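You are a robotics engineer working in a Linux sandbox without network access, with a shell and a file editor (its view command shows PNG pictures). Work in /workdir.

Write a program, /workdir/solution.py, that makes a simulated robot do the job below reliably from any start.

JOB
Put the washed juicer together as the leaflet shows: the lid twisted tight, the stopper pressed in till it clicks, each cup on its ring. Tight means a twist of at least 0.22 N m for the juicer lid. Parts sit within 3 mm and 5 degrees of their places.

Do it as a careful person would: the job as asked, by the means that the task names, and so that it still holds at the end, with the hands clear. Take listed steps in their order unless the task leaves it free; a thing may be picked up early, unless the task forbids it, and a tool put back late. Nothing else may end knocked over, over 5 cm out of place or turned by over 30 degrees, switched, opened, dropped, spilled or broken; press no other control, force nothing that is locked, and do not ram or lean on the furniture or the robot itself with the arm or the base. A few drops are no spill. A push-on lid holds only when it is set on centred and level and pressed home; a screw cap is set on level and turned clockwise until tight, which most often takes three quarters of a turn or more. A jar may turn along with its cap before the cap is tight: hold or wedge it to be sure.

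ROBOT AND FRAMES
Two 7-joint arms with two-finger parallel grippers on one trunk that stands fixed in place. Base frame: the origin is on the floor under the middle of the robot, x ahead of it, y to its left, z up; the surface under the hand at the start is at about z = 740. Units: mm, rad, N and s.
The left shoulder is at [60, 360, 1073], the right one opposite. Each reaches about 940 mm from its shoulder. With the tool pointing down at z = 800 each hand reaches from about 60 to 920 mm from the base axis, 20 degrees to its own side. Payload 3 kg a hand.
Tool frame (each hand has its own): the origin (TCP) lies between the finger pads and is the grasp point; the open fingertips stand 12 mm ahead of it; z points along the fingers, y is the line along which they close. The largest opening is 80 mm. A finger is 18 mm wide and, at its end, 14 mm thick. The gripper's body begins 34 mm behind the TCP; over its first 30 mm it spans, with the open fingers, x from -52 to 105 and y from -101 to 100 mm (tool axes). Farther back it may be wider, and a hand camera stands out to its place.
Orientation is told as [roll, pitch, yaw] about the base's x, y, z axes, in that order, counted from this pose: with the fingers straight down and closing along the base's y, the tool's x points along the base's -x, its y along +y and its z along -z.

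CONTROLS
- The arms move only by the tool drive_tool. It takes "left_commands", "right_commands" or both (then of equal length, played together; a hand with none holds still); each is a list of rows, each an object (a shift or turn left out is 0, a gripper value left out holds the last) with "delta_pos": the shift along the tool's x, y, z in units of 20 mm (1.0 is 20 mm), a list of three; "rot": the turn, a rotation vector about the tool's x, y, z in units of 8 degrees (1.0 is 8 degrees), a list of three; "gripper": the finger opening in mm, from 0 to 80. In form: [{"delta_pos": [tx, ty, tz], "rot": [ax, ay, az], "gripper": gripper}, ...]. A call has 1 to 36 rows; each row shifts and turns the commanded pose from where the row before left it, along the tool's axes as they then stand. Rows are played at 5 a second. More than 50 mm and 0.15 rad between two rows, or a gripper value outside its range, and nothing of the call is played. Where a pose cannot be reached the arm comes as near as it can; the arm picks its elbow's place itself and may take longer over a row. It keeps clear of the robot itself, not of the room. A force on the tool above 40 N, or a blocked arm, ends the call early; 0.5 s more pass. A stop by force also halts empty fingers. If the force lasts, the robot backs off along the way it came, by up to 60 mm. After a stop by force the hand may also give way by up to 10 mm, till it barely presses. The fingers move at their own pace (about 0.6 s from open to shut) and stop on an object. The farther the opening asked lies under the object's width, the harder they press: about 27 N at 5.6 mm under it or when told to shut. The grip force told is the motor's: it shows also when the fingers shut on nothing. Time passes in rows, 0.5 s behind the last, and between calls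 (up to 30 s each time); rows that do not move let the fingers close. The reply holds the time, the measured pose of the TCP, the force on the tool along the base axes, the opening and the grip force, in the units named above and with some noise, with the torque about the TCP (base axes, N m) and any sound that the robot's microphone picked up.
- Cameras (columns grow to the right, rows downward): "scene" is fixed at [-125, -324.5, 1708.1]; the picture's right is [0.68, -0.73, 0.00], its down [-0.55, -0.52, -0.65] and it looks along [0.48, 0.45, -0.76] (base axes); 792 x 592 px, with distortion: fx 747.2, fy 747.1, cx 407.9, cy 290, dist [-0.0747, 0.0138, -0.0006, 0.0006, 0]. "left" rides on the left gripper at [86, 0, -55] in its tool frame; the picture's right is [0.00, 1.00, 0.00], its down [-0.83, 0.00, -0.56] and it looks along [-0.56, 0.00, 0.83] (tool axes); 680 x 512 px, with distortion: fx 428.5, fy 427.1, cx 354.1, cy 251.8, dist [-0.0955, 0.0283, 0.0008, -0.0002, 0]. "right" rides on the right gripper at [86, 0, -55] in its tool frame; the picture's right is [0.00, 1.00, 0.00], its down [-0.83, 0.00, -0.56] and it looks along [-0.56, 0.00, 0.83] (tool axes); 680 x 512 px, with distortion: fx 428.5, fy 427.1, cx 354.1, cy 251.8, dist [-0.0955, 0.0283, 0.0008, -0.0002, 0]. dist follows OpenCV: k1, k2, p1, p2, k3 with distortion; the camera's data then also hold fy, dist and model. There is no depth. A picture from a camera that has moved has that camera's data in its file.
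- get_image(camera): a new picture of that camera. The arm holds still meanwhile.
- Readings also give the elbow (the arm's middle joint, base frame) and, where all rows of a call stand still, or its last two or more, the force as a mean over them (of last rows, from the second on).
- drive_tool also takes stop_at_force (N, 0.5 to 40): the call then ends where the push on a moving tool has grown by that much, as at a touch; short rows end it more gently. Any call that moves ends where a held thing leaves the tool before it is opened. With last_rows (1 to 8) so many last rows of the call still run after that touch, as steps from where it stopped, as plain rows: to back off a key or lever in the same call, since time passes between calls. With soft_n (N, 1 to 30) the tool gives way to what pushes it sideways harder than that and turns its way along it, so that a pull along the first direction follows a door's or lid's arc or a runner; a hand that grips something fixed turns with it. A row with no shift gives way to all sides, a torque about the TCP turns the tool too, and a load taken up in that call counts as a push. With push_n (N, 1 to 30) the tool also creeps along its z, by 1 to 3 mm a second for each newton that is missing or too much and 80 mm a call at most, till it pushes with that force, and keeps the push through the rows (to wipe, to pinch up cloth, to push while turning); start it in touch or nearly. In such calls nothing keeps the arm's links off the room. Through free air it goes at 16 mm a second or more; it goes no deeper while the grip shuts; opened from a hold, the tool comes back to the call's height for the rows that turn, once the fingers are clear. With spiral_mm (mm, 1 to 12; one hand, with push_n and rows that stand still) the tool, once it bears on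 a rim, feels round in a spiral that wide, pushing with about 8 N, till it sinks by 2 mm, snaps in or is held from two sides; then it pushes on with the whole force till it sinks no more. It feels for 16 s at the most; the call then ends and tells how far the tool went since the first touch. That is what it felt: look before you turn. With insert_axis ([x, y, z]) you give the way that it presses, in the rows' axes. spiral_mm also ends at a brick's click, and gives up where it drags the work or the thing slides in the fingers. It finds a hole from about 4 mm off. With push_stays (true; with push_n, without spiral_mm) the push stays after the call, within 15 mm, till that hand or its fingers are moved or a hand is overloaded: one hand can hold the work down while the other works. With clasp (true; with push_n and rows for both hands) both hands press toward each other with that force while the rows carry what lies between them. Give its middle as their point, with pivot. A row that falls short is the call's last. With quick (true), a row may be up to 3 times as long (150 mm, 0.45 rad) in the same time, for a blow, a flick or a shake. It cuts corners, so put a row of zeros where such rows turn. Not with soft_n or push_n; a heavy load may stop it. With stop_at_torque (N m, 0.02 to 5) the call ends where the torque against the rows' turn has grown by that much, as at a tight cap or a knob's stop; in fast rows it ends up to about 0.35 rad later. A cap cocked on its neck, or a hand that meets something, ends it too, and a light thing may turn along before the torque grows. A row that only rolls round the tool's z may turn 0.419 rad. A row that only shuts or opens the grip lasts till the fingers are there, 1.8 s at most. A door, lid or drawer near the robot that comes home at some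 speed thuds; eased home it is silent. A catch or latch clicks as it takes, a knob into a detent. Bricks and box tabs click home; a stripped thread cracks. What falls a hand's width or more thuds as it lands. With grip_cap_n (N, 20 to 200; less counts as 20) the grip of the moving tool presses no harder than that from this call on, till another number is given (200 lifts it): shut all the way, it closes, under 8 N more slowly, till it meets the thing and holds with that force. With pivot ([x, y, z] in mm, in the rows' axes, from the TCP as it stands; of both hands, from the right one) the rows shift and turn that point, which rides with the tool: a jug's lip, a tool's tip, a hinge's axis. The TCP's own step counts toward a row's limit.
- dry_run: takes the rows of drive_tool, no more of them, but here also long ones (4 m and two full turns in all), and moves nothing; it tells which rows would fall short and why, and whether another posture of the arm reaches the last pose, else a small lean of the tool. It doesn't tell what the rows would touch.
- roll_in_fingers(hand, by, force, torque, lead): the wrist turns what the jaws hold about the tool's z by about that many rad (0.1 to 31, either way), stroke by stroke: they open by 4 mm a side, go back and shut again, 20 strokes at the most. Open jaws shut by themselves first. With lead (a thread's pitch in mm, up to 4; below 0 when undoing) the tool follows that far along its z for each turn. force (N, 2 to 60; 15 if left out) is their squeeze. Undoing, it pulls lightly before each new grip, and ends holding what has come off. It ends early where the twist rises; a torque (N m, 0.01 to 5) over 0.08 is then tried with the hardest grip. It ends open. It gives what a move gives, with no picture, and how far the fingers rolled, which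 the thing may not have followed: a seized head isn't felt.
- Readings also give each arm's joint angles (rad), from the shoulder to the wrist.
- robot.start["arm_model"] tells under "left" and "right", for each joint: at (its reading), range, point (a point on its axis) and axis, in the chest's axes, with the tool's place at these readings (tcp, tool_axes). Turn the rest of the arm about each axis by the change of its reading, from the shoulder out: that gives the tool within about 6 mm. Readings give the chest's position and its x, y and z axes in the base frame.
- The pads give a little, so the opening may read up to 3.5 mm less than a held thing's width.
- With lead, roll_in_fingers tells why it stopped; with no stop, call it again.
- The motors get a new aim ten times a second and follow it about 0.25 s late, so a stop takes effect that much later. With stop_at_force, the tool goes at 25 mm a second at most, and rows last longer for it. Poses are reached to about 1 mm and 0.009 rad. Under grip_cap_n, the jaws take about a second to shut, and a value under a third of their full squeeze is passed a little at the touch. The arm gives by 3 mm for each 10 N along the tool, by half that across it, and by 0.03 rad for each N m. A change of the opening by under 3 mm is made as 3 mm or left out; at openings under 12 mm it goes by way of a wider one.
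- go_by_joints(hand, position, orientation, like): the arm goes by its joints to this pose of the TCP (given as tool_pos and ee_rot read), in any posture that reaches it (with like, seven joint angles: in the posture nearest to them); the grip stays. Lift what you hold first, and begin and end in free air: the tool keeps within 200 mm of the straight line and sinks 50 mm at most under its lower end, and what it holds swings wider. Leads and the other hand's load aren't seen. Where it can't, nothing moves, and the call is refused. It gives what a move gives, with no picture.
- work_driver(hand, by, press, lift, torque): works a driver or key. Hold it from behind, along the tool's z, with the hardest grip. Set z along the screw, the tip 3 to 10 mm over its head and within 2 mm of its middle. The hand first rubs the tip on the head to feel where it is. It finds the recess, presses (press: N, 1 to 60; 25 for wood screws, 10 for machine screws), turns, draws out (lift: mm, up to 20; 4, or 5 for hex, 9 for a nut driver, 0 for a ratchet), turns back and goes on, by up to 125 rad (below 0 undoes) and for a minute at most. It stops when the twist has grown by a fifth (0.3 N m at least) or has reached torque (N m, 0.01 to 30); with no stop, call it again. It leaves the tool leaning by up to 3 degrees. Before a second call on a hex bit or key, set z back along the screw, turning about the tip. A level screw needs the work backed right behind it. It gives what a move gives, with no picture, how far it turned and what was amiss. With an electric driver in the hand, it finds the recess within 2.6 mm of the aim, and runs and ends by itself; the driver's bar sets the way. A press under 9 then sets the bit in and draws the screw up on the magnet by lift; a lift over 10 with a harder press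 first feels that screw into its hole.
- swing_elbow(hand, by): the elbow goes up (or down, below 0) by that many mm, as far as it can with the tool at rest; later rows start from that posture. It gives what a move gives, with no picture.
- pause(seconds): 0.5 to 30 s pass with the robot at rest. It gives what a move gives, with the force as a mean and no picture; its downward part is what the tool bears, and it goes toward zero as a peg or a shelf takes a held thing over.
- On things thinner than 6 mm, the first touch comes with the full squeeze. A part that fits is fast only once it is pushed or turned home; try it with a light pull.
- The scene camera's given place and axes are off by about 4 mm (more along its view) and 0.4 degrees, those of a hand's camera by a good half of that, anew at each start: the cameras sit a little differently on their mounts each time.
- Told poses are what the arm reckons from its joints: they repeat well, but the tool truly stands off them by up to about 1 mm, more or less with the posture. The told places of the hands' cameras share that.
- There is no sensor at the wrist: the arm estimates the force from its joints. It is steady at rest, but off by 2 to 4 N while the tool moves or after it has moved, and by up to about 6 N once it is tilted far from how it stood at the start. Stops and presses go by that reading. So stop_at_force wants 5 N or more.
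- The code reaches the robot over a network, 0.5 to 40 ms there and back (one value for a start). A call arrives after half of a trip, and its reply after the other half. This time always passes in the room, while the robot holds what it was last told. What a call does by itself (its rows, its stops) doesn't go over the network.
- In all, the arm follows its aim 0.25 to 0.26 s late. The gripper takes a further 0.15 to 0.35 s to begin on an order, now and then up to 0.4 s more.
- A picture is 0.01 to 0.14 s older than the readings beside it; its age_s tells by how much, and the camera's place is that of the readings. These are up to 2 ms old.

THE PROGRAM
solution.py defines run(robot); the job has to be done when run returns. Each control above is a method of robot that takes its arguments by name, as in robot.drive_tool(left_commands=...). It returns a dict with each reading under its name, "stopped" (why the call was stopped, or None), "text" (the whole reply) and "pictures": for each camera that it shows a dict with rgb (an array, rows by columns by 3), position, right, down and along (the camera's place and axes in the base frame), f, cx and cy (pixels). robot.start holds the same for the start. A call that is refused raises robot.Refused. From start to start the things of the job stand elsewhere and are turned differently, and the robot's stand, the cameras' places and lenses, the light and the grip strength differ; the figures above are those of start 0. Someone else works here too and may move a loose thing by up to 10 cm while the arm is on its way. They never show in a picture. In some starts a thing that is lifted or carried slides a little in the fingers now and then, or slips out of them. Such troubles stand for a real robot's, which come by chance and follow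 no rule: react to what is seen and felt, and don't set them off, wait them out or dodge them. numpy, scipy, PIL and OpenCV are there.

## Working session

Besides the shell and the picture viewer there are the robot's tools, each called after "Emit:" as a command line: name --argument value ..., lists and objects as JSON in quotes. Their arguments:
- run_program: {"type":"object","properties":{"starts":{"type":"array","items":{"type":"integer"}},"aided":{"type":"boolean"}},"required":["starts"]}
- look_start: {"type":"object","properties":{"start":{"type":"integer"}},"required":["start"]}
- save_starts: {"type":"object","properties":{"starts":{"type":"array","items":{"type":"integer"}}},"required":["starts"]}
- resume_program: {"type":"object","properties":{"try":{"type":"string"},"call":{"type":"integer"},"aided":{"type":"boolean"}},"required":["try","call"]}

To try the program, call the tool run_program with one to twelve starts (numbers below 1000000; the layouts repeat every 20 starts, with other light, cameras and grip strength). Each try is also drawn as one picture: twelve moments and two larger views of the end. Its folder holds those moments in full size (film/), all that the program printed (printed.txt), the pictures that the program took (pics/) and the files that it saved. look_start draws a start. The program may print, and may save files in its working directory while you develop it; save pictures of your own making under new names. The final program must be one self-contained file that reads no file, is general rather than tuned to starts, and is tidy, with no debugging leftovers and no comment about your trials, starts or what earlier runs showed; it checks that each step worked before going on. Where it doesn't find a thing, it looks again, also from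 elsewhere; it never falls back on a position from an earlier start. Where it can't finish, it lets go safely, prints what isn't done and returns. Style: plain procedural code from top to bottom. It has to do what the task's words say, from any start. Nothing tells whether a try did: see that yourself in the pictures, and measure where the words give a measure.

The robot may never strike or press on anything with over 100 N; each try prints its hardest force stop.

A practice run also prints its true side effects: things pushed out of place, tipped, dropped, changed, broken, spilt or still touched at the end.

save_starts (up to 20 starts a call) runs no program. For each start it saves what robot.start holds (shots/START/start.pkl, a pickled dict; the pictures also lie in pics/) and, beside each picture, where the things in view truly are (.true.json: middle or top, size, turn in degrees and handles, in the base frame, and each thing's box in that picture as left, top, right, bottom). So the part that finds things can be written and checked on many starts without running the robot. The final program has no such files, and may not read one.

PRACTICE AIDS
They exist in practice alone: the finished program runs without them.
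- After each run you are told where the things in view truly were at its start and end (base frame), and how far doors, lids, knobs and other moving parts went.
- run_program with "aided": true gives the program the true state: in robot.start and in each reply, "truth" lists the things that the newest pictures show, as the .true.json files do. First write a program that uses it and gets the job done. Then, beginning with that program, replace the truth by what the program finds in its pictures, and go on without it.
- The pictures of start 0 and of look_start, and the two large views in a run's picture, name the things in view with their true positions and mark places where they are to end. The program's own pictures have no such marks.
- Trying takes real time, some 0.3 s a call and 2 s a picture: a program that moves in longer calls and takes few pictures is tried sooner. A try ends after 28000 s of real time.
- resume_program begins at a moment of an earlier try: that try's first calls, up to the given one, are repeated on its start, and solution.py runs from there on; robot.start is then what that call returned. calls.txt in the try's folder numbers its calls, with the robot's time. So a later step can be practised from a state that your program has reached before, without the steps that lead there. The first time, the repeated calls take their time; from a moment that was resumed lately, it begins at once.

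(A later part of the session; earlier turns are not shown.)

```bash
cd /workdir && cat src/e_arms.py src/f_plan.py
```

```text
# ---------------------------------------------------------------- arms

SIDE = {'left': 1, 'right': -1}
OTHER = {'left': 'right', 'right': 'left'}
PARKED = {hand: np.array([480, 360 * SIDE[hand], 1260, 0, 0, 0.0]) for hand in HANDS}
JOINT_LOW = np.array([-2.7, -1.6, -1.0, 0.2, -2.7, 0.12, -3.5])
JOINT_HIGH = np.array([2.7, 1.6, 1.0, 3.02, 2.7, 3.0, 1.93])


def posture(hand, poses):
    """Joint angles, wrist and elbow for poses of a hand, with the elbow up, and the arm's stretch."""
    side, axes = SIDE[hand], tool_axes(poses.reshape(-1, 6)).reshape(*poses.shape[:-1], 3, 3)
    shoulder, z = np.array([60, 360 * side, 1073.0]), axes[..., 2]
    upper, fore = np.hypot(316, 82.5), np.hypot(384, 82.5)

    def angle(a, b, about):
        return np.arctan2((np.cross(a, b) * about).sum(-1), (a * b).sum(-1))

    def swung(by):
        return np.sin(by)[..., None] * out + np.cos(by)[..., None] * UP

    flange = poses[..., :3] - 207 * z
    along = unit((flange - shoulder) * [1, 1, 0]) - 0.5 * UP
    for _ in range(8):
        offset = unit(along - (along * z).sum(-1, keepdims=True) * z)
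        wrist = flange - 88 * offset
        stretch, out = np.linalg.norm(wrist - shoulder, axis=-1), unit((wrist - shoulder) * [1, 1, 0])
        dip = np.arccos((wrist - shoulder)[..., 2] / stretch)
        rise = dip - np.arccos(np.clip((upper ** 2 + stretch ** 2 - fore ** 2) / (2 * upper * stretch), -1, 1))
        fall = dip + np.arccos(np.clip((fore ** 2 + stretch ** 2 - upper ** 2) / (2 * fore * stretch), -1, 1))
        fall += np.arctan2(82.5, 384)
        along = swung(fall)
    lean = rise - np.arctan2(82.5, 316)
    joints = np.stack([-side * np.arctan2(out[..., 1], out[..., 0]), lean, 0 * lean, fall - lean,
                       -side * angle(np.cross(UP, out), unit(np.cross(along, z)), along),
                       np.arccos(np.clip((along * z).sum(-1), -1, 1)),
                       wrap(np.pi / 4 - side * angle(offset, -axes[..., 0], z)) - np.pi / 4], -1)
    return joints, wrist, shoulder + upper * swung(rise), stretch


def strain(hand, poses):
    """A cost for poses that are near the end of the arm's range; infinite beyond it."""
    joints, _, _, stretch = posture(hand, poses)
    room = np.minimum(joints - JOINT_LOW, JOINT_HIGH - joints).min(-1)
    cost = 0.03 * np.maximum(stretch - 640, 0) ** 2 + 600 * np.maximum(0.35 - room, 0) ** 2
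    return np.where((room > 0) & (stretch < 712), cost, np.inf)


def unwound(hand, poses):
    """The same poses with the yaw counted within the range of the wrist."""
    poses = np.array(poses, float)
    middle = np.arctan2(poses[..., 1] - 360 * SIDE[hand], poses[..., 0] - 60) - SIDE[hand] * np.pi / 4
    poses[..., 5] = middle + wrap(poses[..., 5] - middle)
    return poses


def moved(pose, offset):
    return pose + np.append(offset, [0, 0, 0])


def pose_from(hand, tool):
    return unwound(hand, [*tool[:3, 3], *Rotation.from_matrix(tool[:3, :3] @ TOOL_DOWN).as_euler('xyz')])


def act(control, **arguments):
    reply = getattr(state['robot'], control)(**arguments)
    if 'left_tool_pos' in reply:
        state['readings'] = reply
        state['snapped'] |= 'heard: snap' in reply['text']
    return reply


def reading(hand, name):
    return state['readings'][hand + '_' + name]


def pose_of(hand):
    return unwound(hand, [*reading(hand, 'tool_pos'), *reading(hand, 'ee_rot')])


def between(a, b, step, turn):
    count = int(max(np.linalg.norm((b - a)[:3]) / step, np.linalg.norm((b - a)[3:]) / turn)) + 1
    return np.linspace(a, b, count + 1)


def rows_through(hand, poses, step=40.0, turn=0.13):
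    """Rows that lead from where the hand is through the poses, with a halt at each corner."""
    rows, last = [], pose_of(hand)
    for pose in poses:
        way = between(last, pose, step, turn)
        axes = tool_axes(way)
        rows += [{}] if rows else []
        for i in range(len(way) - 1):
            rows.append({'delta_pos': ((way[i + 1] - way[i])[:3] @ axes[i] / 20).tolist(),
                         'rot': (Rotation.from_matrix(axes[i].T @ axes[i + 1]).as_rotvec() / (8 * DEG)).tolist()})
        last = pose
    return rows


def move(hand, *poses, step=40.0, turn=0.13, **options):
    """Moves through the poses in straight lines; gives the last reply."""
    rows = rows_through(hand, poses, step, turn)
    for first in range(0, len(rows), 36):
        reply = act('drive_tool', **{hand + '_commands': rows[first:first + 36]}, **options)
        if reply['stopped'] or 'out of reach' in reply['text']:
            break
    return reply


def feel(hand, pose, step=5.0, force=6.0):
    """Moves slowly toward a pose till something is touched; gives the way that is left. As the force
    reading is noisy, a stop counts as a touch only if a second push gets no farther."""
    left = np.inf
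    for _ in range(5):
        stopped = move(hand, pose, step=step, stop_at_force=force)['stopped']
        before, left = left, np.linalg.norm((pose - pose_of(hand))[:3])
        if not stopped or left < 4.5 or before - left < 1.5:
            break
    check_hold(hand)
    return left


def nudge(hand, up):
    """Raises the aim of the hand, or lowers it; against something that gives a steady push."""
    return act('drive_tool', **{hand + '_commands': rows_through(hand, [moved(pose_of(hand), up * UP)], 15) + [{}]})


def check_hold(hand):
    """Makes sure that the load of a hand is still in it. A weak grip is read again after a while."""
    def empty():
        return reading(hand, 'grip_width') < 1.2 or reading(hand, 'finger_force') < 1.5

    if hand in held and empty() and act('pause', seconds=1.5) and empty():
        name, inside = held.pop(hand)
        state['lost'][name] = (tool_frame(pose_of(hand)) @ inside)[:3, 3]
        raise Trouble('the %s is not in the %s hand' % (name, hand))


def set_grip(hand, opening):
    if abs(reading(hand, 'grip_width') - opening) > 1:
        act('drive_tool', **{hand + '_commands': [{'gripper': float(opening)}]})


def look(hand):
    picture = act('get_image', camera=hand)['pictures'][hand]
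    return make_view(picture, hand, tool_frame(pose_of(hand)), reading(hand, 'grip_width'))


# ---------------------------------------------------------------- keeping clear

def balls(hand, poses, opening, load=None):
    """Centres and radii of balls that enclose the hand, its forearm and its load, a (name, place in the tool)."""
    parts = [(x, side * (opening / 2 + y), z, r) for x in (-3, 3) for side in (1, -1)
             for z, y, r in ((5, 7, 7), (-2, 7, 7), (-9, 8, 8), (-17, 11, 10), (-26, 14, 12))]
    parts += [(x, y, -46, 12) for x in (-10, 10) for y in np.linspace(-91, 91, 13)]
    parts += [(0, y, -78, 33) for y in np.linspace(-73, 73, 5)]
    parts += [(-38, 0, -60, 20), (88, 0, -64, 23), (55, 0, -82, 14), (0, -60, -127, 36),
              (0, 0, -135, 50), (0, 0, -175, 54), (0, 0, -207, 64)]
    if load:
        skin = SHAPES[load[0]]['skin']
        parts += [(*point, 2) for point in carry(load[1], skin[::len(skin) // 90 + 1])]
    parts = np.array(parts, float)
    _, wrist, elbow, _ = posture(hand, poses)
    arm = wrist[:, None] + np.linspace(0, 1, 6)[:, None] * (elbow - wrist)[:, None]
    centres = poses[:, None, :3] + np.einsum('pij,bj->pbi', tool_axes(poses), parts[:, :3])
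    return np.concatenate([centres, arm], 1), np.append(parts[:, 3], [64] * 6)


def clearance(hand, poses, opening, things, other, load=None):
    """For each pose: the room to the table, the other arm and each thing, and how far the hand
    sticks out of the area in which the things were found, beyond which there may be walls."""
    centres, radii = balls(hand, poses, opening, load)
    theirs, their_radii = balls(OTHER[hand], other[None], 80)
    mine, large = radii > 15, their_radii > 15
    apart = np.linalg.norm(centres[:, mine, None] - theirs[0, large], axis=-1) - radii[mine, None] - their_radii[large]
    room = [(centres[..., 2] - radii).min(1) - TABLE, apart.min((1, 2)) - 10]
    for name, place in things:
        points = local(place, centres)
        gaps = np.linalg.norm(points - SHAPES[name]['middle'], axis=-1) - SHAPES[name]['reach']
        near = gaps < radii + 30
        gaps[near] = gap(name, points[near])
        room.append((gaps - radii).min(1))
    left, right, back = state['area']
    beyond = np.maximum.reduce([centres[..., 1] - left, right - centres[..., 1], centres[..., 0] - back]) + radii
    return np.stack(room, 1), np.maximum(beyond.max(1), 0)


def routes(hand, goal):
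    """Clear ways to a pose, each up or down, across, and up or down, the best first. Those that come
    near the other arm or stick out of the work area are left till last."""
    start = pose_of(hand)
    around = (reading(hand, 'grip_width'), scene(), pose_of(OTHER[hand]), held.get(hand))
    ends, stuck_out = clearance(hand, np.array([start, goal]), *around)
    hubs = [(start + goal)[:2] / 2, [480, 200 * SIDE[hand]], [0.5 * min(start[0], goal[0]) + 180, (start + goal)[1] / 2]]
    choices, doubtful = [], []
    for z in [start[2], goal[2], *np.arange(min(start[2], goal[2], 980) + 20, 1200, 30)]:
        a, b = moved(start, (z - start[2]) * UP), moved(goal, (z - goal[2]) * UP)
        bends = [[a, np.append(hub, a[2:]), np.append(hub, last[2:]), last] for hub in hubs for last in (b, np.maximum(b, goal))]
        for way in [[a, b]] + bends:
            length = sum(np.linalg.norm((q - p)[:3]) for p, q in zip([start, *way], [*way, goal]))
            choices.append((length + 0.2 * abs(z - 1020) + 40 * len(way), way))
    for _, way in sorted(choices, key=lambda choice: choice[0]):
        legs = [between(start, way[0], 15, 1), np.vstack([between(p, q, 15, 0.12) for p, q in zip(way, way[1:])]),
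                between(way[-1], goal, 15, 1)]
        poses = np.vstack(legs)
        if not np.isfinite(strain(hand, poses[len(legs[0]):])).all() or abs(np.diff(posture(hand, poses)[0], axis=0)).max() > 0.6:
            continue
        room, beyond = clearance(hand, poses, *around)
        across = np.append(110, np.full(room.shape[1] - 1, 12))
        short = (np.repeat([np.minimum(ends[0], 2) - 1.5, across, np.minimum(ends[1], 2) - 1.5], list(map(len, legs)), 0) - room).max(0)
        doubt = max(short[1], beyond.max() - stuck_out.max() - 8)
        corners = [start, *way, goal]
        corners = [q for p, q in zip(corners, corners[1:]) if abs(q - p).max() > 1e-6] or [goal]
        if np.delete(short, 1).max() <= 0:
            if doubt <= 0:
                yield corners
            elif doubt < 60:
                doubtful.append((doubt, corners))
    yield from [corners for _, corners in sorted(doubtful, key=lambda entry: entry[0])]


def in_reach(hand, poses):
    rows = [row for row in rows_through(hand, poses, 150, 0.5) if row]
    return 'fall short' not in state['robot'].dry_run(**{hand + '_commands': rows[:36]})['text']


def travel(hand, goal):
    """Takes a hand to a pose by a clear way."""
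    goal = unwound(hand, goal)
    for _, way in zip(range(12), routes(hand, goal)):
        if in_reach(hand, way):
            reply = move(hand, *way)
            check_hold(hand)
            if reply['stopped'] or np.linalg.norm((pose_of(hand) - goal)[:3]) > 12:
                raise Trouble('the %s hand was stopped on its way' % hand)
            return
    raise Trouble('no clear way for the %s hand' % hand)


def park(hand):
    """Takes a hand out of the way, and sets its elbow upright if that has wandered."""
    pose = PARKED[hand]
    if abs(pose_of(hand) - pose).max() > 5:
        travel(hand, pose)
    if abs(reading(hand, 'joint angles')[2]) > 0.35 and hand not in held:
        act('go_by_joints', hand=hand, position=pose[:3].tolist(), orientation=[0, 0, 0], like=posture(hand, pose)[0].tolist())


# ---------------------------------------------------------------- choosing hands and grips

def grip(z, wide, loose, out=0.0, shut=0.0, pitch=0):
    """How a part is held: the TCP is z over its foot and, on a wall, out from its axis. The fingers
    come wide apart, are told to shut, and let go by opening to loose."""
    return dict(z=z, wide=wide, loose=loose, out=out, shut=shut, pitch=pitch)


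GRIPS = {
    'bowl': grip(40, 28, 14, out=48.25),
    'seal': grip(18, 54, 39, shut=32.5),
    'cage': grip(60.5, 24, 14, out=43.4),
    'strainer': grip(68.5, 24, 14, out=37.8),
    'auger': grip(72, 45, 40),
    'lid': grip(81, 72, 70),
    'gate': grip(35, 48, 40, pitch=-15),
    'stopper': grip(25, 44, 38, pitch=-15),
    'hopper': grip(50.5, 25, 16, out=42.25),
    'pusher': grip(82, 50, 42),
    'pulp cup': grip(63, 80, 76, pitch=55),
    'juice cup': grip(63, 80, 76, pitch=55),
}
SPARE_PITCHES = (-40, -30, -20, -10, 0, 10, 20, 30)

# In the order of the leaflet: the part on which it sits, its x and z there, the height over its seat
# at which it is clear of everything, and the one at which it is about to enter a narrow fit.
SEATS = {
    'bowl': ('motor', 0, 95, 60, 14),
    'seal': ('motor', 0, 95.3, 65, 36),
    'cage': ('bowl', 0, 4, 75, 52),
    'strainer': ('bowl', 0, 4, 85, 22),
    'auger': ('motor', 0, 108, 85, 30),
    'lid': ('bowl', 0, 40, 75, 17),
    'gate': ('bowl', 82.5, 13, 50, 22),
    'stopper': ('bowl', -90, 18, 45, 16),
    'hopper': ('lid', 0, 83, 45, 17),
    'pusher': ('lid', 0, 52.5, 100, 50),
    'pulp cup': ('motor', 100, 6.3, 30, 4),
    'juice cup': ('motor', -100, 6.3, 30, 4),
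}


def seat(name):
    base, x, z = SEATS[name][:3]
    return (where[base] if base in state['built'] else seat(base)) @ frame([x, 0, z])


def scene_at(name):
    """The other things as they will stand when it is the turn of this part."""
    earlier = list(SEATS)[:list(SEATS).index(name)]
    return [(other, seat(other) if other in earlier and other not in state['built'] else place) for other, place in scene(name)]


def way_for(purpose, name, pose):
    """The poses by which a hand comes to 'take' a part, to 'leave' it on the table or to 'seat' it.
    Cups slide in from the side, under the outlets."""
    if purpose == 'take':
        return [moved(pose, -75 * tool_axes(pose)[:, 2]), pose]
    high, low = [moved(pose, lift * UP) for lift in (SEATS[name][3:] if purpose == 'seat' else (45, 12))]
    if purpose == 'seat' and 'cup' in name:
        return [moved(high, 55 * heading(pose[5])), moved(low, 55 * heading(pose[5])), low, pose]
    return [high, low, pose]


def rate(purpose, hand, name, poses, things):
    """A cost for each pose: for strain, for lack of room, and for reaching across."""
    ways = np.array([[moved(way[0], 40 * UP), *way] for way in [way_for(purpose, name, pose) for pose in poses]])
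    ways = np.concatenate([ways, (ways[:, 1:] + ways[:, :-1]) / 2], 1)
    opening = GRIPS[name]['wide' if purpose == 'take' else 'loose']
    room, beyond = clearance(hand, ways.reshape(-1, 6), opening, things, PARKED[OTHER[hand]])
    room, beyond = room.reshape(*ways.shape[:2], -1).min(1), beyond.reshape(ways.shape[:2]).max(1)
    weights = [0.3, 1] + [0.2 if other == name else 1 for other, _ in things]
    costs = strain(hand, ways).max(1) + np.maximum(16 - room, 0) ** 2 @ weights + 4 * beyond
    costs += 4 * wrap(poses[:, 5]) ** 2 + 0.002 * np.maximum(-SIDE[hand] * poses[:, 1], 0) ** 2
    return np.where(room.min(1) > (-1 if purpose == 'seat' else 2), costs, np.inf)


def options(purpose, name, place, things, spare=False):
    """The cost and the best pose for each way to hold a part at a place, by (hand, pitch, side, turn).
    Spare holds serve only to move a part on the table."""
    hold, period, x = GRIPS[name], SHAPES[name]['period'], SEATS[name][1]
    holds = [(pitch, side, turn) for pitch in (SPARE_PITCHES if spare else [hold['pitch']])
             for side in ((1, -1) if hold['out'] else [0]) for turn in range(0, 360, 180 if name == 'gate' and not spare else 15)]
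    found = {}
    for hand in HANDS:
        poses = np.array([[*place[:3, 3] + (hold['z'] + (2.5 if spare and pitch else 0)) * UP, 0, pitch * DEG, yaw_of(place) + turn * DEG]
                          for pitch, _, turn in holds])
        poses[:, :3] += hold['out'] * np.array(holds)[:, 1:2] * tool_axes(poses)[:, :, 1]
        poses = unwound(hand, poses)
        costs = rate(purpose, hand, name, poses, things + [(name, place)]) + spare * 100 * poses[:, 4] ** 2
        if name == 'gate':
            costs += 200 * wrap(poses[:, 5] - yaw_of(place), np.pi / 2) ** 2
        if purpose == 'seat':
            best_yaw = yaw_of(place) + ((0 if x * hold['pitch'] > 0 else np.pi) if x else np.pi / 2)
            costs += 60 * wrap(poses[:, 5] - best_yaw, 2 * np.pi if x else np.pi) ** 2
        for (pitch, side, turn), cost, pose in zip(holds, costs, poses):
            key = (hand, pitch, side, turn % round(period / DEG) if period else 0)
            cost += 150 * state['failed'].count((name, key))
            if cost < found.get(key, (np.inf,))[0]:
                found[key] = (cost, pose)
    return found


def cheapest(takes, seats=None):
    """The cheapest hold to take a part that, if seats are given, also serves to seat it; or None."""
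    costs = {key: takes[key][0] + (seats[key][0] if seats else 0) for key in takes if seats is None or key in seats}
    return min(costs, key=costs.get) if costs else None


def free_spots(name):
    """Places on the table, among the places where the things were found, the roomiest first."""
    hull = state['table']
    (x0, y0), (x1, y1) = hull.min(0), hull.max(0)
    spots = np.array([(x, y, TABLE) for x in np.arange(x0, x1, 25) for y in np.arange(y0, y1, 25)
                      if cv2.pointPolygonTest(hull, (float(x), float(y)), False) > 0])
    room = np.min([gap(other, local(place, spots + 3 * UP)) for other, place in scene(name)], 0) - SHAPES[name]['radius']
    rank = np.minimum(room, 70) - 0.03 * np.linalg.norm(spots[:, :2] - [450, 0], axis=1)
    return [spots[k] for k in np.argsort(-rank) if room[k] > 20]


def plan_to_leave(hand):
    """A place on the table from which the load of a hand can go on to its seat, and the pose to leave it there."""
    name, inside = held[hand]
    later, plans = scene_at(name), []
    seats = options('seat', name, seat(name), later)
    for spot in free_spots(name)[:160:2]:
        places = [upright(spot, yaw) for yaw in np.arange(0, 360, 15) * DEG]
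        poses = np.array([pose_from(hand, place @ np.linalg.inv(inside)) for place in places])
        costs = rate('leave', hand, name, poses, scene())
        for k in np.argsort(costs)[:12:3] if SHAPES[name]['period'] else [costs.argmin()]:
            takes = options('take', name, places[k], later) if costs[k] < np.inf else {}
            key = cheapest(takes, seats)
            if key:
                plans.append((costs[k] + takes[key][0] + seats[key][0], places[k], poses[k]))
        if len(plans) > 11:
            break
    if not plans:
        raise Trouble('no room on the table for the ' + name)
    return min(plans, key=lambda plan: plan[0])[1:]
```

```bash
cd /workdir && cat src/g_look.py src/h_job.py
```

```text
# ---------------------------------------------------------------- looking round

# Where the left hand looks from, as x, y, pitch and yaw in degrees; the right hand mirrors it.
STATIONS = [(560, 330, 0, 70), (640, 340, 0, 0), (640, 340, 22, 0), (450, 340, 28, 0),
            (450, 120, 28, 0), (640, 120, 22, 0), (640, 120, 0, 0), (560, 260, 0, -90)]
LOOK_HEIGHT = 1085
LOW, HIGH = np.array([230, -480]), np.array([1000, 740])
SURE, SEEN = 0.42, 0.25


def look_from(hand, pose):
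    park(OTHER[hand])
    set_grip(hand, 80)
    travel(hand, pose)
    return look(hand)


def sweep():
    """Pictures of the whole table."""
    return [look_from(hand, [x, SIDE[hand] * y, LOOK_HEIGHT, 0, pitch * DEG, SIDE[hand] * yaw * DEG])
            for hand in HANDS for x, y, pitch, yaw in STATIONS]


def views_of(point):
    """Pictures of a point from up to three sides, from as near as is safe."""
    hand, stations = 'left' if point[1] > 0 else 'right', []
    for yaw in np.arange(-135, 136, 45) * DEG:
        poses = unwound(hand, [[*(point - ahead * (z - 700) * heading(yaw))[:2], z, 0, pitch * DEG, yaw]
                               for pitch, ahead in ((-10, 0.6), (0, 0.4), (22, 0.08)) for z in (940, 1010, LOOK_HEIGHT)])
        room, beyond = clearance(hand, poses, 80, scene(), PARKED[OTHER[hand]])
        costs = np.where((room.min(1) > 25) & (beyond == 0), strain(hand, poses) + 0.3 * poses[:, 2] + 10 * yaw ** 2, np.inf)
        stations.append((costs.min(), yaw, poses[costs.argmin()]))
    chosen = sorted([station for station in stations if station[0] < np.inf], key=lambda station: station[0])[:3]
    return [look_from(hand, pose) for _, _, pose in sorted(chosen, key=lambda station: station[1])]


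def on_seat(name, ideal, views):
    """The place of a part that should be on its seat, and how well the views bear it out."""
    turn = 2.0 * bool(SHAPES[name]['period'])
    spreads = [freedom([1.2, 1.2, 0.7], [0.5, 0.5, turn]), freedom([4, 4, 5], [5, 5, 2 * turn])]
    return best_fit(views, name, ideal, spreads, carry(ideal, SHAPES[name]['middle']))


def find(name, near):
    """Looks for a part: on its seat if that is close by, on the table round a point, then all over."""
    where.pop(name, None)
    state['lost'][name] = near
    views, quality = views_of(near), 0
    if views and near[2] > TABLE + 3 and np.linalg.norm((near - seat(name)[:3, 3])[:2]) < 60:
        place, quality = on_seat(name, seat(name), views)
    if views and quality < SURE:
        quality, place = search(views, name, near[:2] - 150, near[:2] + 150)
    if quality < SURE:
        quality, place = search(views + sweep(), name, LOW, HIGH)
    if quality < SEEN:
        raise Trouble('the %s is not to be seen' % name)
    where[name] = place
    del state['lost'][name]


def note_area():
    """Notes how far the things reach to the left, to the right and to the back: so far there is no wall."""
    skin = np.vstack([carry(place, SHAPES[name]['skin']) for name, place in scene()])
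    state['area'] = (max(skin[:, 1].max() + 25, 470), min(skin[:, 1].min() - 25, -470), skin[:, 0].max() + 25)
    state['table'] = cv2.convexHull(np.array([place[:2, 3] for _, place in scene()], np.float32))[:, 0]


def survey():
    """Finds all things, and from them the true places of the cameras and the room there is to work in."""
    views, doubtful = sweep(), []
    for name in list(SHAPES)[:-1]:
        quality, place = search(views, name, LOW, HIGH, 3.0 if name in ('motor', 'leaflet') else 1.5)
        if name == 'motor':
            if quality < SEEN:
                raise Trouble('the motor is not to be seen')
            ways_round = [place, place @ upright([0, 0, 0], np.pi)]
            results = [fit(views, [(name, place)], [], on_table(name)) for place in ways_round]
            k = np.argmax([merit(result) for result in results])
            where[name] = results[k]['motion'] @ ways_round[k]
            calibrate(views, [name])
        elif quality > SEEN or name in SEATS:
            where[name] = place
        if name in SEATS and quality < SURE:
            doubtful.append(name)
    for _ in range(2):
        calibrate(views, [name for name in where if name != 'leaflet' and name not in doubtful])
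    state['lost'] = {name: where.pop(name)[:3, 3] for name in doubtful}
    note_area()
    for name in doubtful:
        find(name, state['lost'][name])
    note_area()


def surroundings(*without):
    """All things but the named ones, with those in the hands."""
    loads = [(name, tool_frame(pose_of(hand)) @ inside) for hand, (name, inside) in held.items() if name not in without]
    return scene(*without) + loads


def best_fit(views, name, place, spreads, pivot=None):
    """Fits a thing within each spread in turn; a later, wider one has to fit clearly better.
    Gives the thing's place and how well the views bear it out."""
    best = (place, -1.0)
    for spread in spreads:
        result = fit(views, [(name, place)], surroundings(name), spread, pivot)
        if merit(result) > best[1] + 0.1:
            best = (result['motion'] @ place, merit(result))
    return best


def see_load(hand, view):
    """Measures how a part sits in the fingers."""
    name, inside = held[hand]
    turn, axes = bool(SHAPES[name]['period']), upright([0, 0, 0], pose_of(hand)[5])[:3, :3]
    along = 2.5 if GRIPS[name]['out'] and not turn else 1.2
    spreads = [freedom([along, 0.8, 0.8], [0.7, 0.7, 3 * turn], axes), freedom([4, 1.5, 5], [4, 8, 8 * turn], axes)]
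    place, quality = best_fit([view], name, view['tool'] @ inside, spreads, view['tool'][:3, 3])
    if quality > SEEN:
        held[hand] = (name, np.linalg.inv(view['tool']) @ place)


def see_seat(name, view):
    """Measures where the seat of a part is."""
    base = SEATS[name][0]
    old, turn = where[base], 2.0 if base == 'bowl' else 0.2 if base == 'motor' else 0
    place, quality = best_fit([view], base, old, [freedom([1, 1, 0.5], [0, 0, turn]), freedom([4, 4, 0.5], [0, 0, 2 * turn])])
    if quality > SEEN:
        where[base] = upright([*place[:2, 3], old[2, 3]], yaw_of(place))
    return seat(name)


# ---------------------------------------------------------------- taking and putting

def settle(hand, pose):
    """Makes a short move to a pose, and a second one if the arm has stuck short of it."""
    for _ in range(2):
        if np.linalg.norm((pose - pose_of(hand))[:3]) > 0.35 or abs(pose - pose_of(hand))[3:].max() > 0.008:
            move(hand, pose, step=15)
    check_hold(hand)


def centre_on(hand, name, pose):
    """Looks at a part that is to be taken, and moves the pose for that with it."""
    old = where[name]
    place, quality = best_fit([look(hand)], name, old, [on_table(name, 2.0, 2.0), on_table(name, 7.0, 8.0)])
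    if quality < SEEN:
        state['lost'][name] = where.pop(name)[:3, 3]
        raise Trouble('the %s is not where it was' % name)
    where[name] = upright([*place[:2, 3], old[2, 3]], yaw_of(place))
    return pose_from(hand, where[name] @ np.linalg.inv(old) @ tool_frame(pose))


def reach_for(name, hand, pose):
    """Brings the open fingers round a part; gives the pose in which they are to shut."""
    park(OTHER[hand])
    set_grip(hand, GRIPS[name]['wide'])
    travel(hand, way_for('take', name, pose)[0])
    pose = centre_on(hand, name, pose)
    move(hand, moved(pose, -45 * tool_axes(pose)[:, 2]), step=15, stop_at_force=10)
    if feel(hand, pose) > 3.5:
        raise Trouble('something is in the way to the ' + name)
    return centre_on(hand, name, pose)


def take(name, key, pose):
    hand = key[0]
    state['failed'].append((name, key))
    pose = reach_for(name, hand, pose)
    settle(hand, pose)
    act('drive_tool', **{hand + '_commands': [{'gripper': GRIPS[name]['shut']}, {}]})
    held[hand] = (name, np.linalg.inv(tool_frame(pose_of(hand))) @ where.pop(name))
    check_hold(hand)
    state['failed'].pop()
    move(hand, moved(pose, 30 * UP), step=12)
    check_hold(hand)


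def aim(hand, place, pose):
    """The pose, near the given one, in which the hand holds its load upright at a place."""
    name, inside = held[hand]
    yaw, period = yaw_of(tool_frame(pose) @ inside), SHAPES[name]['period']
    yaw += wrap(yaw_of(place) - yaw, period) if period else 0
    return pose_from(hand, upright(place[:3, 3], yaw) @ np.linalg.inv(inside))


def let_go(hand, way):
    """Opens the fingers and backs off along the way by which the load came."""
    name, inside = held.pop(hand)
    where[name] = tool_frame(pose_of(hand)) @ inside
    act('drive_tool', **{hand + '_commands': [{'gripper': float(GRIPS[name]['loose'])}]})
    offset = (pose_of(hand) - way[-1]) * [1, 1, 0, 1, 1, 1]
    back = way[:1] if len(way) == 3 else way[1::-1]
    move(hand, *[pose + offset for pose in back], step=15, stop_at_force=12)


def set_aside(hand):
    """Puts the load of a hand down on the table."""
    name = held[hand][0]
    place, pose = plan_to_leave(hand)
    travel(hand, way_for('leave', name, pose)[0])
    see_load(hand, look(hand))
    pose = aim(hand, place, pose)
    move(hand, way_for('leave', name, pose)[1], step=15, stop_at_force=10)
    feel(hand, moved(pose, -8 * UP), step=2.5)
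    let_go(hand, way_for('leave', name, pose))
    where[name] = upright([*where[name][:2, 3], TABLE], yaw_of(where[name]))
    centre_on(hand, name, pose)


def spare_take(name, things):
    """The cost, hold and pose of the easiest way to take a part from among the things."""
    takes = options('take', name, where[name], things, spare=True)
    key = cheapest(takes)
    return (takes[key][0], key, takes[key][1]) if key else (np.inf, None, None)


def move_on_table(name):
    _, key, pose = spare_take(name, scene(name))
    if not key:
        raise Trouble('no hand can get at the ' + name)
    take(name, key, pose)
    set_aside(key[0])


def fetch(name):
    """Takes a part so that it can go on its seat, after moving it on the table if it is hard to get at.
    Gives the hand and its pose for the seat."""
    for tries in range(3):
        takes, seats = options('take', name, where[name], scene(name)), options('seat', name, seat(name), scene(name))
        key = cheapest(takes, seats)
        if key and (tries or takes[key][0] < 180 or takes[key][0] < spare_take(name, scene(name))[0] + 180):
            take(name, key, takes[key][1])
            return key[0], seats[key][1]
        move_on_table(name)
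    raise Trouble('no hand can bring the %s to its seat' % name)


def line_up(hand, name, pose):
    """Sees the load and its seat in one picture; gives the pose that brings them together."""
    view = look(hand)
    see_load(hand, view)
    return aim(hand, see_seat(name, view), pose)


def height_of_load(hand):
    name, inside = held[hand]
    return (tool_frame(pose_of(hand)) @ inside)[2, 3] - seat(name)[2, 3]


def turn_in_auger(hand):
    """Turns the auger under a light push till it drops on to the hexagon of the shaft."""
    for _ in range(24):
        if height_of_load(hand) < 8:
            return
        act('drive_tool', **{hand + '_commands': [{'rot': [0, 0, 1 / 6]}] * 3}, push_n=5)
        check_hold(hand)


def lower(hand, name, pose):
    """Lets the load down on to its seat; where it catches, lifts it and tries a little to one side."""
    for attempt in range(7):
        way = way_for('seat', name, line_up(hand, name, pose))
        aside = 0.9 * heading(pose[5] + attempt * np.pi / 2) * (attempt > 1)
        pose = moved(way[-1], aside)
        settle(hand, moved(way[-2], aside))
        for lift in np.arange(way[-2][2] - pose[2] - 8, 0, -16):
            if feel(hand, moved(pose, lift * UP), step=2.5) > 2:
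                break
        else:
            feel(hand, moved(pose, -3 * UP), step=2.5)
        if name == 'auger' and 8 < height_of_load(hand) < 17:
            turn_in_auger(hand)
            pose = np.append(pose[:3], pose_of(hand)[3:])
            feel(hand, moved(pose, -3 * UP), step=2.5)
        if height_of_load(hand) < (6.5 if name == 'lid' else 3):
            return way_for('seat', name, pose)
        move(hand, moved(pose_of(hand), (way[-2] - pose_of(hand))[2] * UP), step=10)
        check_hold(hand)
    raise Trouble('the %s does not go on to its seat' % name)


def twist(hand, last_yaw):
    """Turns the lid that a hand grips clockwise, at most to a yaw; tells whether it is tight then.
    The torque reading is noisy, so it has to stay well over what is asked."""
    torques = []
    for _ in range(60):
        left = pose_of(hand)[5] - last_yaw
        if left < 6 * DEG:
            return False
        if len(torques) > 7 or not torques:
            rows = [{'rot': [0, 0, 0.42]}] * min(int(left / (3.4 * DEG)), 16)
            torques = [0.0] if act('drive_tool', **{hand + '_commands': rows}, push_n=5, stop_at_torque=0.4)['stopped'] else []
        else:
            act('drive_tool', **{hand + '_commands': [{'rot': [0, 0, 0.15]}, {}, {}]})
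            torques.append(reading(hand, 'wrist_torque')[2])
            if torques[-1] > 0.7 or np.mean(torques[-2:]) > 0.55 or sum(torques[-6:]) > 6 * 0.42:
                return True
    return False


def tighten_lid():
    """Screws the lid down, stroke by stroke."""
    hand, hold = 'left' if where['lid'][1, 3] > 150 else 'right', GRIPS['lid']
    poses = unwound(hand, [[*where['lid'][:3, 3] + hold['z'] * UP, 0, 0, yaw] for yaw in np.arange(0, 360, 10) * DEG])
    poses = poses[np.argsort(poses[:, 5])]
    room, beyond = clearance(hand, poses, hold['wide'], scene('lid'), PARKED[OTHER[hand]])
    free = np.nonzero((strain(hand, poses) < strain(hand, poses).min() + 5) & (room.min(1) > 12) & (beyond == 0))[0]
    stroke = poses[max(np.split(free, np.nonzero(np.diff(free) > 1)[0] + 1), key=len)]
    if len(stroke) < 3:
        raise Trouble('no room to turn the lid')
    pose, tight = reach_for('lid', hand, stroke[-1]), False
    for _ in range(8):
        settle(hand, pose)
        set_grip(hand, 0)
        tight = twist(hand, stroke[0, 5])
        end = pose_of(hand)
        move(hand, end + [0, 0, 0, 0, 0, 1 * DEG])
        set_grip(hand, hold['wide'])
        if tight:
            break
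        pose[:3] = end[:3]
        move(hand, pose, turn=0.4)
    move(hand, moved(pose_of(hand), 75 * UP), step=15, stop_at_force=12)
    where['lid'][2, 3] = seat('lid')[2, 3]
    if not tight:
        raise Trouble('the lid does not get tight')
    check_seated(hand, 'lid')


def check_seated(hand, name, high=0):
    """Looks at a part that has been let go, so high over its seat, and notes where it sits."""
    view = look(hand)
    ideal = frame(high * UP) @ see_seat(name, view)
    place, quality = on_seat(name, ideal, [view])
    if quality < SEEN:
        state['lost'][name] = where.pop(name)[:3, 3]
        raise Trouble('the %s is not on its seat' % name)
    where[name] = upright(place[:3, 3], yaw_of(place))
    if np.linalg.norm((place - ideal)[:3, 3]) > 3 or tilt_of(place) > 5 * DEG or abs(wrap(yaw_of(place) - yaw_of(ideal))) > 5 * DEG:
        raise Trouble('the %s does not sit right' % name)
    where[name][2, 3] = ideal[2, 3]


def touch_top(hand, name, pose):
    """Comes down with the fingertips on to a part that is on its seat; gives how high its top is felt."""
    axes = tool_axes(pose)
    edge = 12 * axes[:, 2] - 9 * np.sign(round(axes[2, 0], 1)) * axes[:, 0]
    pose = np.append(where[name][:3, 3] + SHAPES[name]['height'] * UP - edge, pose[3:])
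    travel(hand, moved(pose, 25 * UP))
    settle(hand, moved(pose, 12 * UP))
    feel(hand, moved(pose, -4 * UP), step=2.5)
    return (pose_of(hand) - pose)[2]


def press_seal(hand, pose):
    """Pushes the seal down its shaft, which stands between the fingers."""
    set_grip(hand, 21)
    where['seal'] = seat('seal')
    touch_top(hand, 'seal', pose)
    nudge(hand, -3)
    high = pose_of(hand)[2] - 12 - where['seal'][2, 3] - SHAPES['seal']['height']
    nudge(hand, 60)
    if high > 3:
        raise Trouble('the seal does not go down')


def press_stopper():
    """Presses the stopper till it snaps in, while the other hand holds the far side of the bowl down."""
    presser = 'left' if where['stopper'][1, 3] > where['gate'][1, 3] else 'right'
    holder, state['snapped'] = OTHER[presser], False
    for hand, name in ((presser, 'stopper'), (holder, 'gate')):
        inward = (where['bowl'] - where[name])[:2, 3]
        pose = unwound(hand, [*where[name][:3, 3], 0, -15 * DEG, np.arctan2(inward[1], inward[0])])
        set_grip(hand, 0)
        if abs(touch_top(hand, name, pose)) > 4:
            raise Trouble('the top of the %s is not felt where it should be' % name)
    nudge(holder, -1)
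    depth = 0
    while not state['snapped'] and depth < 16 and reading(presser, 'ft_force')[2] < 34:
        nudge(presser, -1.5)
        depth += 1.5
    nudge(presser, depth + 25)
    nudge(holder, 25)
    if not state['snapped']:
        raise Trouble('the stopper does not click')


def put_on(name):
    hand, pose = fetch(name)
    travel(hand, way_for('seat', name, pose)[0])
    way = way_for('seat', name, line_up(hand, name, pose))
    settle(hand, way[0])
    for step in way[1:-1]:
        if feel(hand, step) > 3:
            raise Trouble('something is in the way of the ' + name)
    way = lower(hand, name, way[-1])
    let_go(hand, way)
    if name == 'seal':
        press_seal(hand, way[-1])
    check_seated(hand, name, 4 if name == 'lid' else 0)
    state['built'].append(name)


def make_room(name):
    """Moves a part out from where the juicer, as it grows, would shut it in."""
    then = spare_take(name, scene_at(name))[0]
    if then > 200 and spare_take(name, scene(name))[0] < then - 200:
        move_on_table(name)


def recover():
    """Gets the hands up and empty, and finds what has gone missing."""
    for hand in HANDS:
        if pose_of(hand)[2] < 1100:
            move(hand, moved(pose_of(hand), 60 * UP), step=15, stop_at_force=12)
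    for hand in list(held):
        set_aside(hand)
    for name in list(state['lost']):
        find(name, state['lost'][name])


def persist(step, *arguments):
    """Does a step, and after a mishap does it again; tells whether it worked."""
    for attempt in range(3):
        try:
            if attempt:
                recover()
            step(*arguments)
            return True
        except (Trouble, state['robot'].Refused) as trouble:
            print('Trouble:', trouble)
    return False


def run(robot):
    state.update(robot=robot, readings=robot.start, area=(470, -470, 900), built=['motor'], failed=[], lost={}, snapped=False)
    steps = [(survey,)] + [(make_room, name) for name in SEATS]
    for name in SEATS:
        steps += [(put_on, name)] + {'lid': [(tighten_lid,)], 'stopper': [(press_stopper,)]}.get(name, [])
    done = all(persist(*step) for step in steps)
    for hand in HANDS:
        persist(park, hand)
    print('The juicer is put together.' if done else 'Not done: ' + ', '.join(name for name in SEATS if name not in state['built']))
```

```bash
cd /workdir && cat dev/build.py dev/wrap.py dev/ed.py dev/lg.sh dev/rv.py dev/slips.py; ls dev runs; du -sh runs; df -h /workdir | tail -1
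```

```text
"""build.py [final] | [stop=TAG] [resume=RUN:TAG]"""
import sys,glob,pickle
src=''.join(open(f).read() for f in sorted(glob.glob('/workdir/src/[a-z]_*.py')))
o=dict(a.split('=',1) for a in sys.argv[1:] if '=' in a)
if 'final' not in sys.argv:
    src+="\n_TRACE=[f for f in 'take set_aside move_on_table line_up lower turn_in_auger twist reach_for let_go press_seal check_seated touch_top recover find travel stand_up'.split() if f in globals()]\n_STOP=%r\n"%o.get('stop')
    if 'resume' in o:
        run,tag=o['resume'].split(':'); d=glob.glob('/workdir/runs/%s*'%run)[0]; s=pickle.load(open(d+'/dbg.pkl','rb'))['snaps'][tag]
        src+='import pickle\n_RESUME=%r\n_RESUME_STATE=pickle.loads(%r)\n'%(tag,pickle.dumps(s)); print('resume',d,'call',s['n'])
    else: src+='_RESUME=None\n'
    src+=open('/workdir/dev/wrap.py').read()
open('/workdir/solution.py','w').write(src.rstrip()+'\n'); compile(src,'s','exec'); print(len(src.split('\n')),'lines')


# ================= development wrapper
import pickle as _pk, copy as _cp, time as _tm, traceback as _tb
_FULL={'motor':'juicer motor','leaflet':'juicer leaflet','block':'stopper block','hopper':'feed hopper','bowl':'juicer bowl','seal':'shaft seal','gate':'pulp gate','stopper':'spout stopper','auger':'juicer auger','cage':'sweeper cage','strainer':'juice strainer','lid':'juicer lid','pulp cup':'pulp cup','pusher':'food pusher','juice cup':'juice cup'}
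_D=dict(T={},n=0,looks=[],log=open('log.txt','w'),snaps={})
def _L(*a): print('%4d %6.1f'%(_D['n'],state['readings'].get('time',0)),*a,file=_D['log'],flush=True)
def _snap(): return _cp.deepcopy(dict(where=where,held=held,mount=mount,state={k:v for k,v in state.items() if k not in('robot','readings')}))
def _act(control,**k):
    _D['n']+=1
    r=_act0(control,**k)
    for t in r.get('truth') or []: _D['T'][t['name']]=dict(t,n=_D['n'])
    if control=='get_image':
        h=k['camera']; p=r['pictures'][h]
        _D['looks'].append(dict(n=_D['n'],hand=h,pose=pose_of(h),opening=reading(h,'grip_width'),pic={a:b for a,b in p.items() if a!='rgb'},truth=r.get('truth'),other=pose_of(OTHER[h]),**_snap()))
    else:
        ex=' | '.join(l for l in r['text'].split('\n') if not l.startswith(('time','left_','right_','chest','left joints','right joints','truth')))
        for h in HANDS:
            if h+'_commands' in k or k.get('hand')==h:
                p=pose_of(h); _L('     .',h[0],len(k.get(h+'_commands',[])),p[:3].round(1).tolist(),(p[3:]/DEG).round(1).tolist(),'F',r[h+'_ft_force'],'Tz',r[h+'_wrist_torque'][2],'w',r[h+'_grip_width'],r[h+'_finger_force'],'j3',r[h+'_joint angles'][2],ex[:150])
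    return r
_act0=act; act=_act
_in_reach0=in_reach
def in_reach(h,p):
    _D['n']+=1; r=_in_reach0(h,p)
    if not r: _L('   dry run refused',h,[q.round(1).tolist() for q in p])
    return r
def _true(name,place):
    t=_D['T'].get(_FULL.get(name))
    if not t or place is None: return ''
    c=carry(place,np.array([-2.7,-3.3,0] if name=='bowl' else [0,0,0.])+SHAPES[name]['height']/2*UP); per=SHAPES[name]['period']
    return 'ERR %s yaw %.1f truetilt %s age %d'%((c-t['centre']).round(1).tolist(),wrap(yaw_of(place)-t['yaw']*DEG,per)/DEG if per else 0,t['tilt'],_D['n']-t['n'])
_best_fit0=best_fit
def best_fit(view,name,place,spreads,pivot=None):
    r=_best_fit0(view,name,place,spreads,pivot)
    _L('   fit',name,'q %.2f'%r[1],'moved',(r[0]-place)[:3,3].round(1).tolist(),'yaw %.1f'%(wrap(yaw_of(r[0])-yaw_of(place))/DEG),'tilt %.1f'%(tilt_of(r[0])/DEG),_true(name,r[0]))
    return r
_search0=search
def search(views,name,*a):
    r=_search0(views,name,*a); _L('   search',name,'q %.2f'%r[0],None if r[1] is None else r[1][:2,3].round(1).tolist(),_true(name,r[1])); return r
def _trace(fn):
    f=globals()[fn]
    def g(*a,**k):
        _L(fn,*[x for x in a if isinstance(x,(str,tuple))])
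        try: return f(*a,**k)
        except Trouble as e: _L('!!!',fn,e); raise
    g.__name__=fn; globals()[fn]=g
for _f in _TRACE: _trace(_f)
_persist0=persist
def _save(): _pk.dump(dict(looks=_D['looks'],snaps=_D['snaps']),open('dbg.pkl','wb'))
def persist(step,*a):
    tag=' '.join([step.__name__,*a])
    if _D.get('skip'):
        if tag!=_D['skip']: return True
        _D['skip']=None; s=_RESUME_STATE; where.update(s['where']); held.update(s['held']); mount.update(s['mount']); state.update(s['state'])
        if 'left_tool_pos' not in state['readings']: act('pause',seconds=0.5)
    if tag==_STOP: raise SystemExit
    _D['snaps'][tag]=dict(_snap(),n=_D['n']); _L('=====',tag,'cpu %.0f'%_tm.process_time())
    r=_persist0(step,*a); _save(); return r
_run0=run
def run(robot):
    _D['skip']=_RESUME; _D['n']=_RESUME_STATE['n'] if _RESUME else 0
    try: _run0(robot)
    except SystemExit: print('stopped at',_STOP)
    except Exception: print(_tb.format_exc()[-900:])
    finally: _save()
    print('calls',_D['n'],'looks',len(_D['looks']),'cpu %.0f'%_tm.process_time())
def sub(f,a,b):
    import glob
    f=glob.glob('/workdir/src/%s_*.py'%f[0])[0]
    s=open(f).read(); assert s.count(a)==1,(f,a,s.count(a)); open(f,'w').write(s.replace(a,b))
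def func(f,name,new):
    import glob,re
    f=glob.glob('/workdir/src/%s_*.py'%f[0])[0]
    s=open(f).read(); m=re.search(r'^def %s\(.*?(?=^\S|\Z)'%name,s.replace('\ndef %s('%name,'\ndef %s('%name),re.S|re.M)
    i=s.index('def %s('%name) if s.startswith('def %s('%name) else s.index('\ndef %s('%name)+1
    m=re.search(r'\n\n\n|\n*\Z',s[i:]); j=i+m.start()
    open(f,'w').write(s[:i]+new.strip('\n')+s[j:])
#!/bin/bash
# lg.sh run from to : log lines by call number
awk -v a=$2 -v b=$3 '$1>=a && $1<=b' /workdir/runs/$1*/log.txt | sed -e 's/: the force on the tool changed.*/ FORCE/' -e 's/truetilt/tt/' -e 's/, /,/g' -e 's/  */ /g' | cut -c1-${4:-170}
"""views from a logged run"""
import vt
from vt import *
exec(''.join(open(f).read() for f in sorted(glob.glob('/workdir/src/[e-z]_*.py'))), vars(vt))
from vt import *
_C={}
def rundir(r): return glob.glob('/workdir/runs/%s*'%r)[0]
def dbg(r):
    if r not in _C: _C[r]=pickle.load(open(rundir(r)+'/dbg.pkl','rb'))
    return _C[r]
def restore(L):
    import copy
    where.clear(); where.update(copy.deepcopy(L['where'])); held.clear(); held.update(copy.deepcopy(L['held'])); mount.clear(); mount.update(L['mount']); state.update(copy.deepcopy(L['state']))
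def lv(r,n):
    Ls=dbg(r)['looks']; k=[i for i,L in enumerate(Ls) if L['n']==n][0]; L=Ls[k]; restore(L); h=L['hand']
    state['readings']={}
    for hh,p in ((h,L['pose']),(OTHER[h],L['other'])): state['readings'].update({hh+'_tool_pos':list(p[:3]),hh+'_ee_rot':list(p[3:]),hh+'_grip_width':L['opening']})
    fs=sorted(glob.glob(rundir(r)+'/pics/*.png'),key=lambda f:int(f.split('/')[-1].split('_')[0])); fs=fs[-len(Ls):]
    pic=dict(L['pic'],rgb=cv2.imread(fs[k])[:,:,::-1].copy())
    v=make_view(pic,h,tool_frame(L['pose']),L['opening']); v.update(pic=pic,truth=truths(L['truth'] or []),raw={t['name']:t for t in L['truth'] or []},name='%s:%d'%(r,n),n=n)
    return v
def show(v,name,size=460,place=None,**k):
    if place is None: place=v['tool']@held[v['hand']][1] if v['hand'] in held and held[v['hand']][0]==name else where[name]
    return draw(v,[(name,place)],surroundings(name),size,**k)
def plain(v,size=620):
    im=(255*(undist(v)/255.)**0.75).astype(np.uint8)[::-1,::-1,::-1]; im=cv2.resize(im,None,fx=size/680,fy=size/680); cv2.putText(im,v['name'],(3,14),0,0.5,(0,255,255),1); return im
"""true place of the load in the tool, at each look; and odd grip readings"""
from rv import *
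import re
for r in sorted(os.path.basename(d) for x in sys.argv[1].split(',') for d in glob.glob('/workdir/runs/%s*'%x)):
    if not os.path.exists(rundir(r)+'/dbg.pkl'): continue
    last=None; out=[]
    for l in dbg(r)['looks']:
        if l['hand'] in l['held'] and l['truth']:
            n=l['held'][l['hand']][0]; t={t['name']:t for t in l['truth']}.get(FULL[n])
            if t:
                dz=l['pose'][2]-(t['centre'][2]-SHAPES[n]['height']/2)-GRIPS[n]['z']
                if last is None or last[0]!=n or abs(last[1]-dz)>1.5 or abs(last[2]-t['tilt'])>1:
                    if abs(dz)>1.6 or t['tilt']>2: out.append('%s@%d dz %.1f tilt %d;'%(n,l['n'],dz,t['tilt']))
                    last=(n,dz,t['tilt'])
    print(r,*out)
    for ln in open(rundir(r)+'/log.txt'):
        if 'left the tool' in ln or 'is not in the' in ln and ' take ' in ln or 'thud' in ln or 'crack' in ln: print('   ',re.sub(r'F \[.*?\] Tz \S+|j3 \S+|; the commanded.*','',ln.strip())[:170])
dev:
bias.py
build.py
bundle.py
e1.py
e10.py
e11.py
e2.py
e3.py
e4.py
e5.py
e6.py
e7.py
e8.py
e9.py
ed.py
ik.py
lg.sh
lib0.py
lib1.py
m1.py
m2.py
m3.py
m4.py
m5.py
m6.py
m7.py
m8.py
m9.py
meas.py
mk.py
mount0.pkl
pl.py
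rv.py
slips.py
t1.py
t10.py
t11.py
t2.py
t3.py
t4.py
t5.py
t6.py
t7.py
t8.py
t9.py
tune.py
vt.py
wrap.py

runs:
002_start3
003_start0
004_start0
005_start0
006_start0
007_start0
008_start0
009_start20
009_start21
009_start22
009_start23
010_start24
010_start25
010_start26
010_start27
010_start28
010_start29
010_start30
010_start31
011_start32
011_start33
011_start34
011_start35
011_start36
011_start37
011_start38
011_start39
012_start0
013_start0
014_start0
015_start0
016_start20
016_start28
017_start21
017_start23
017_start28
018_start28
019_start28
1.4G	runs
/dev/vda        252G  2.9G   79G   4% /
```

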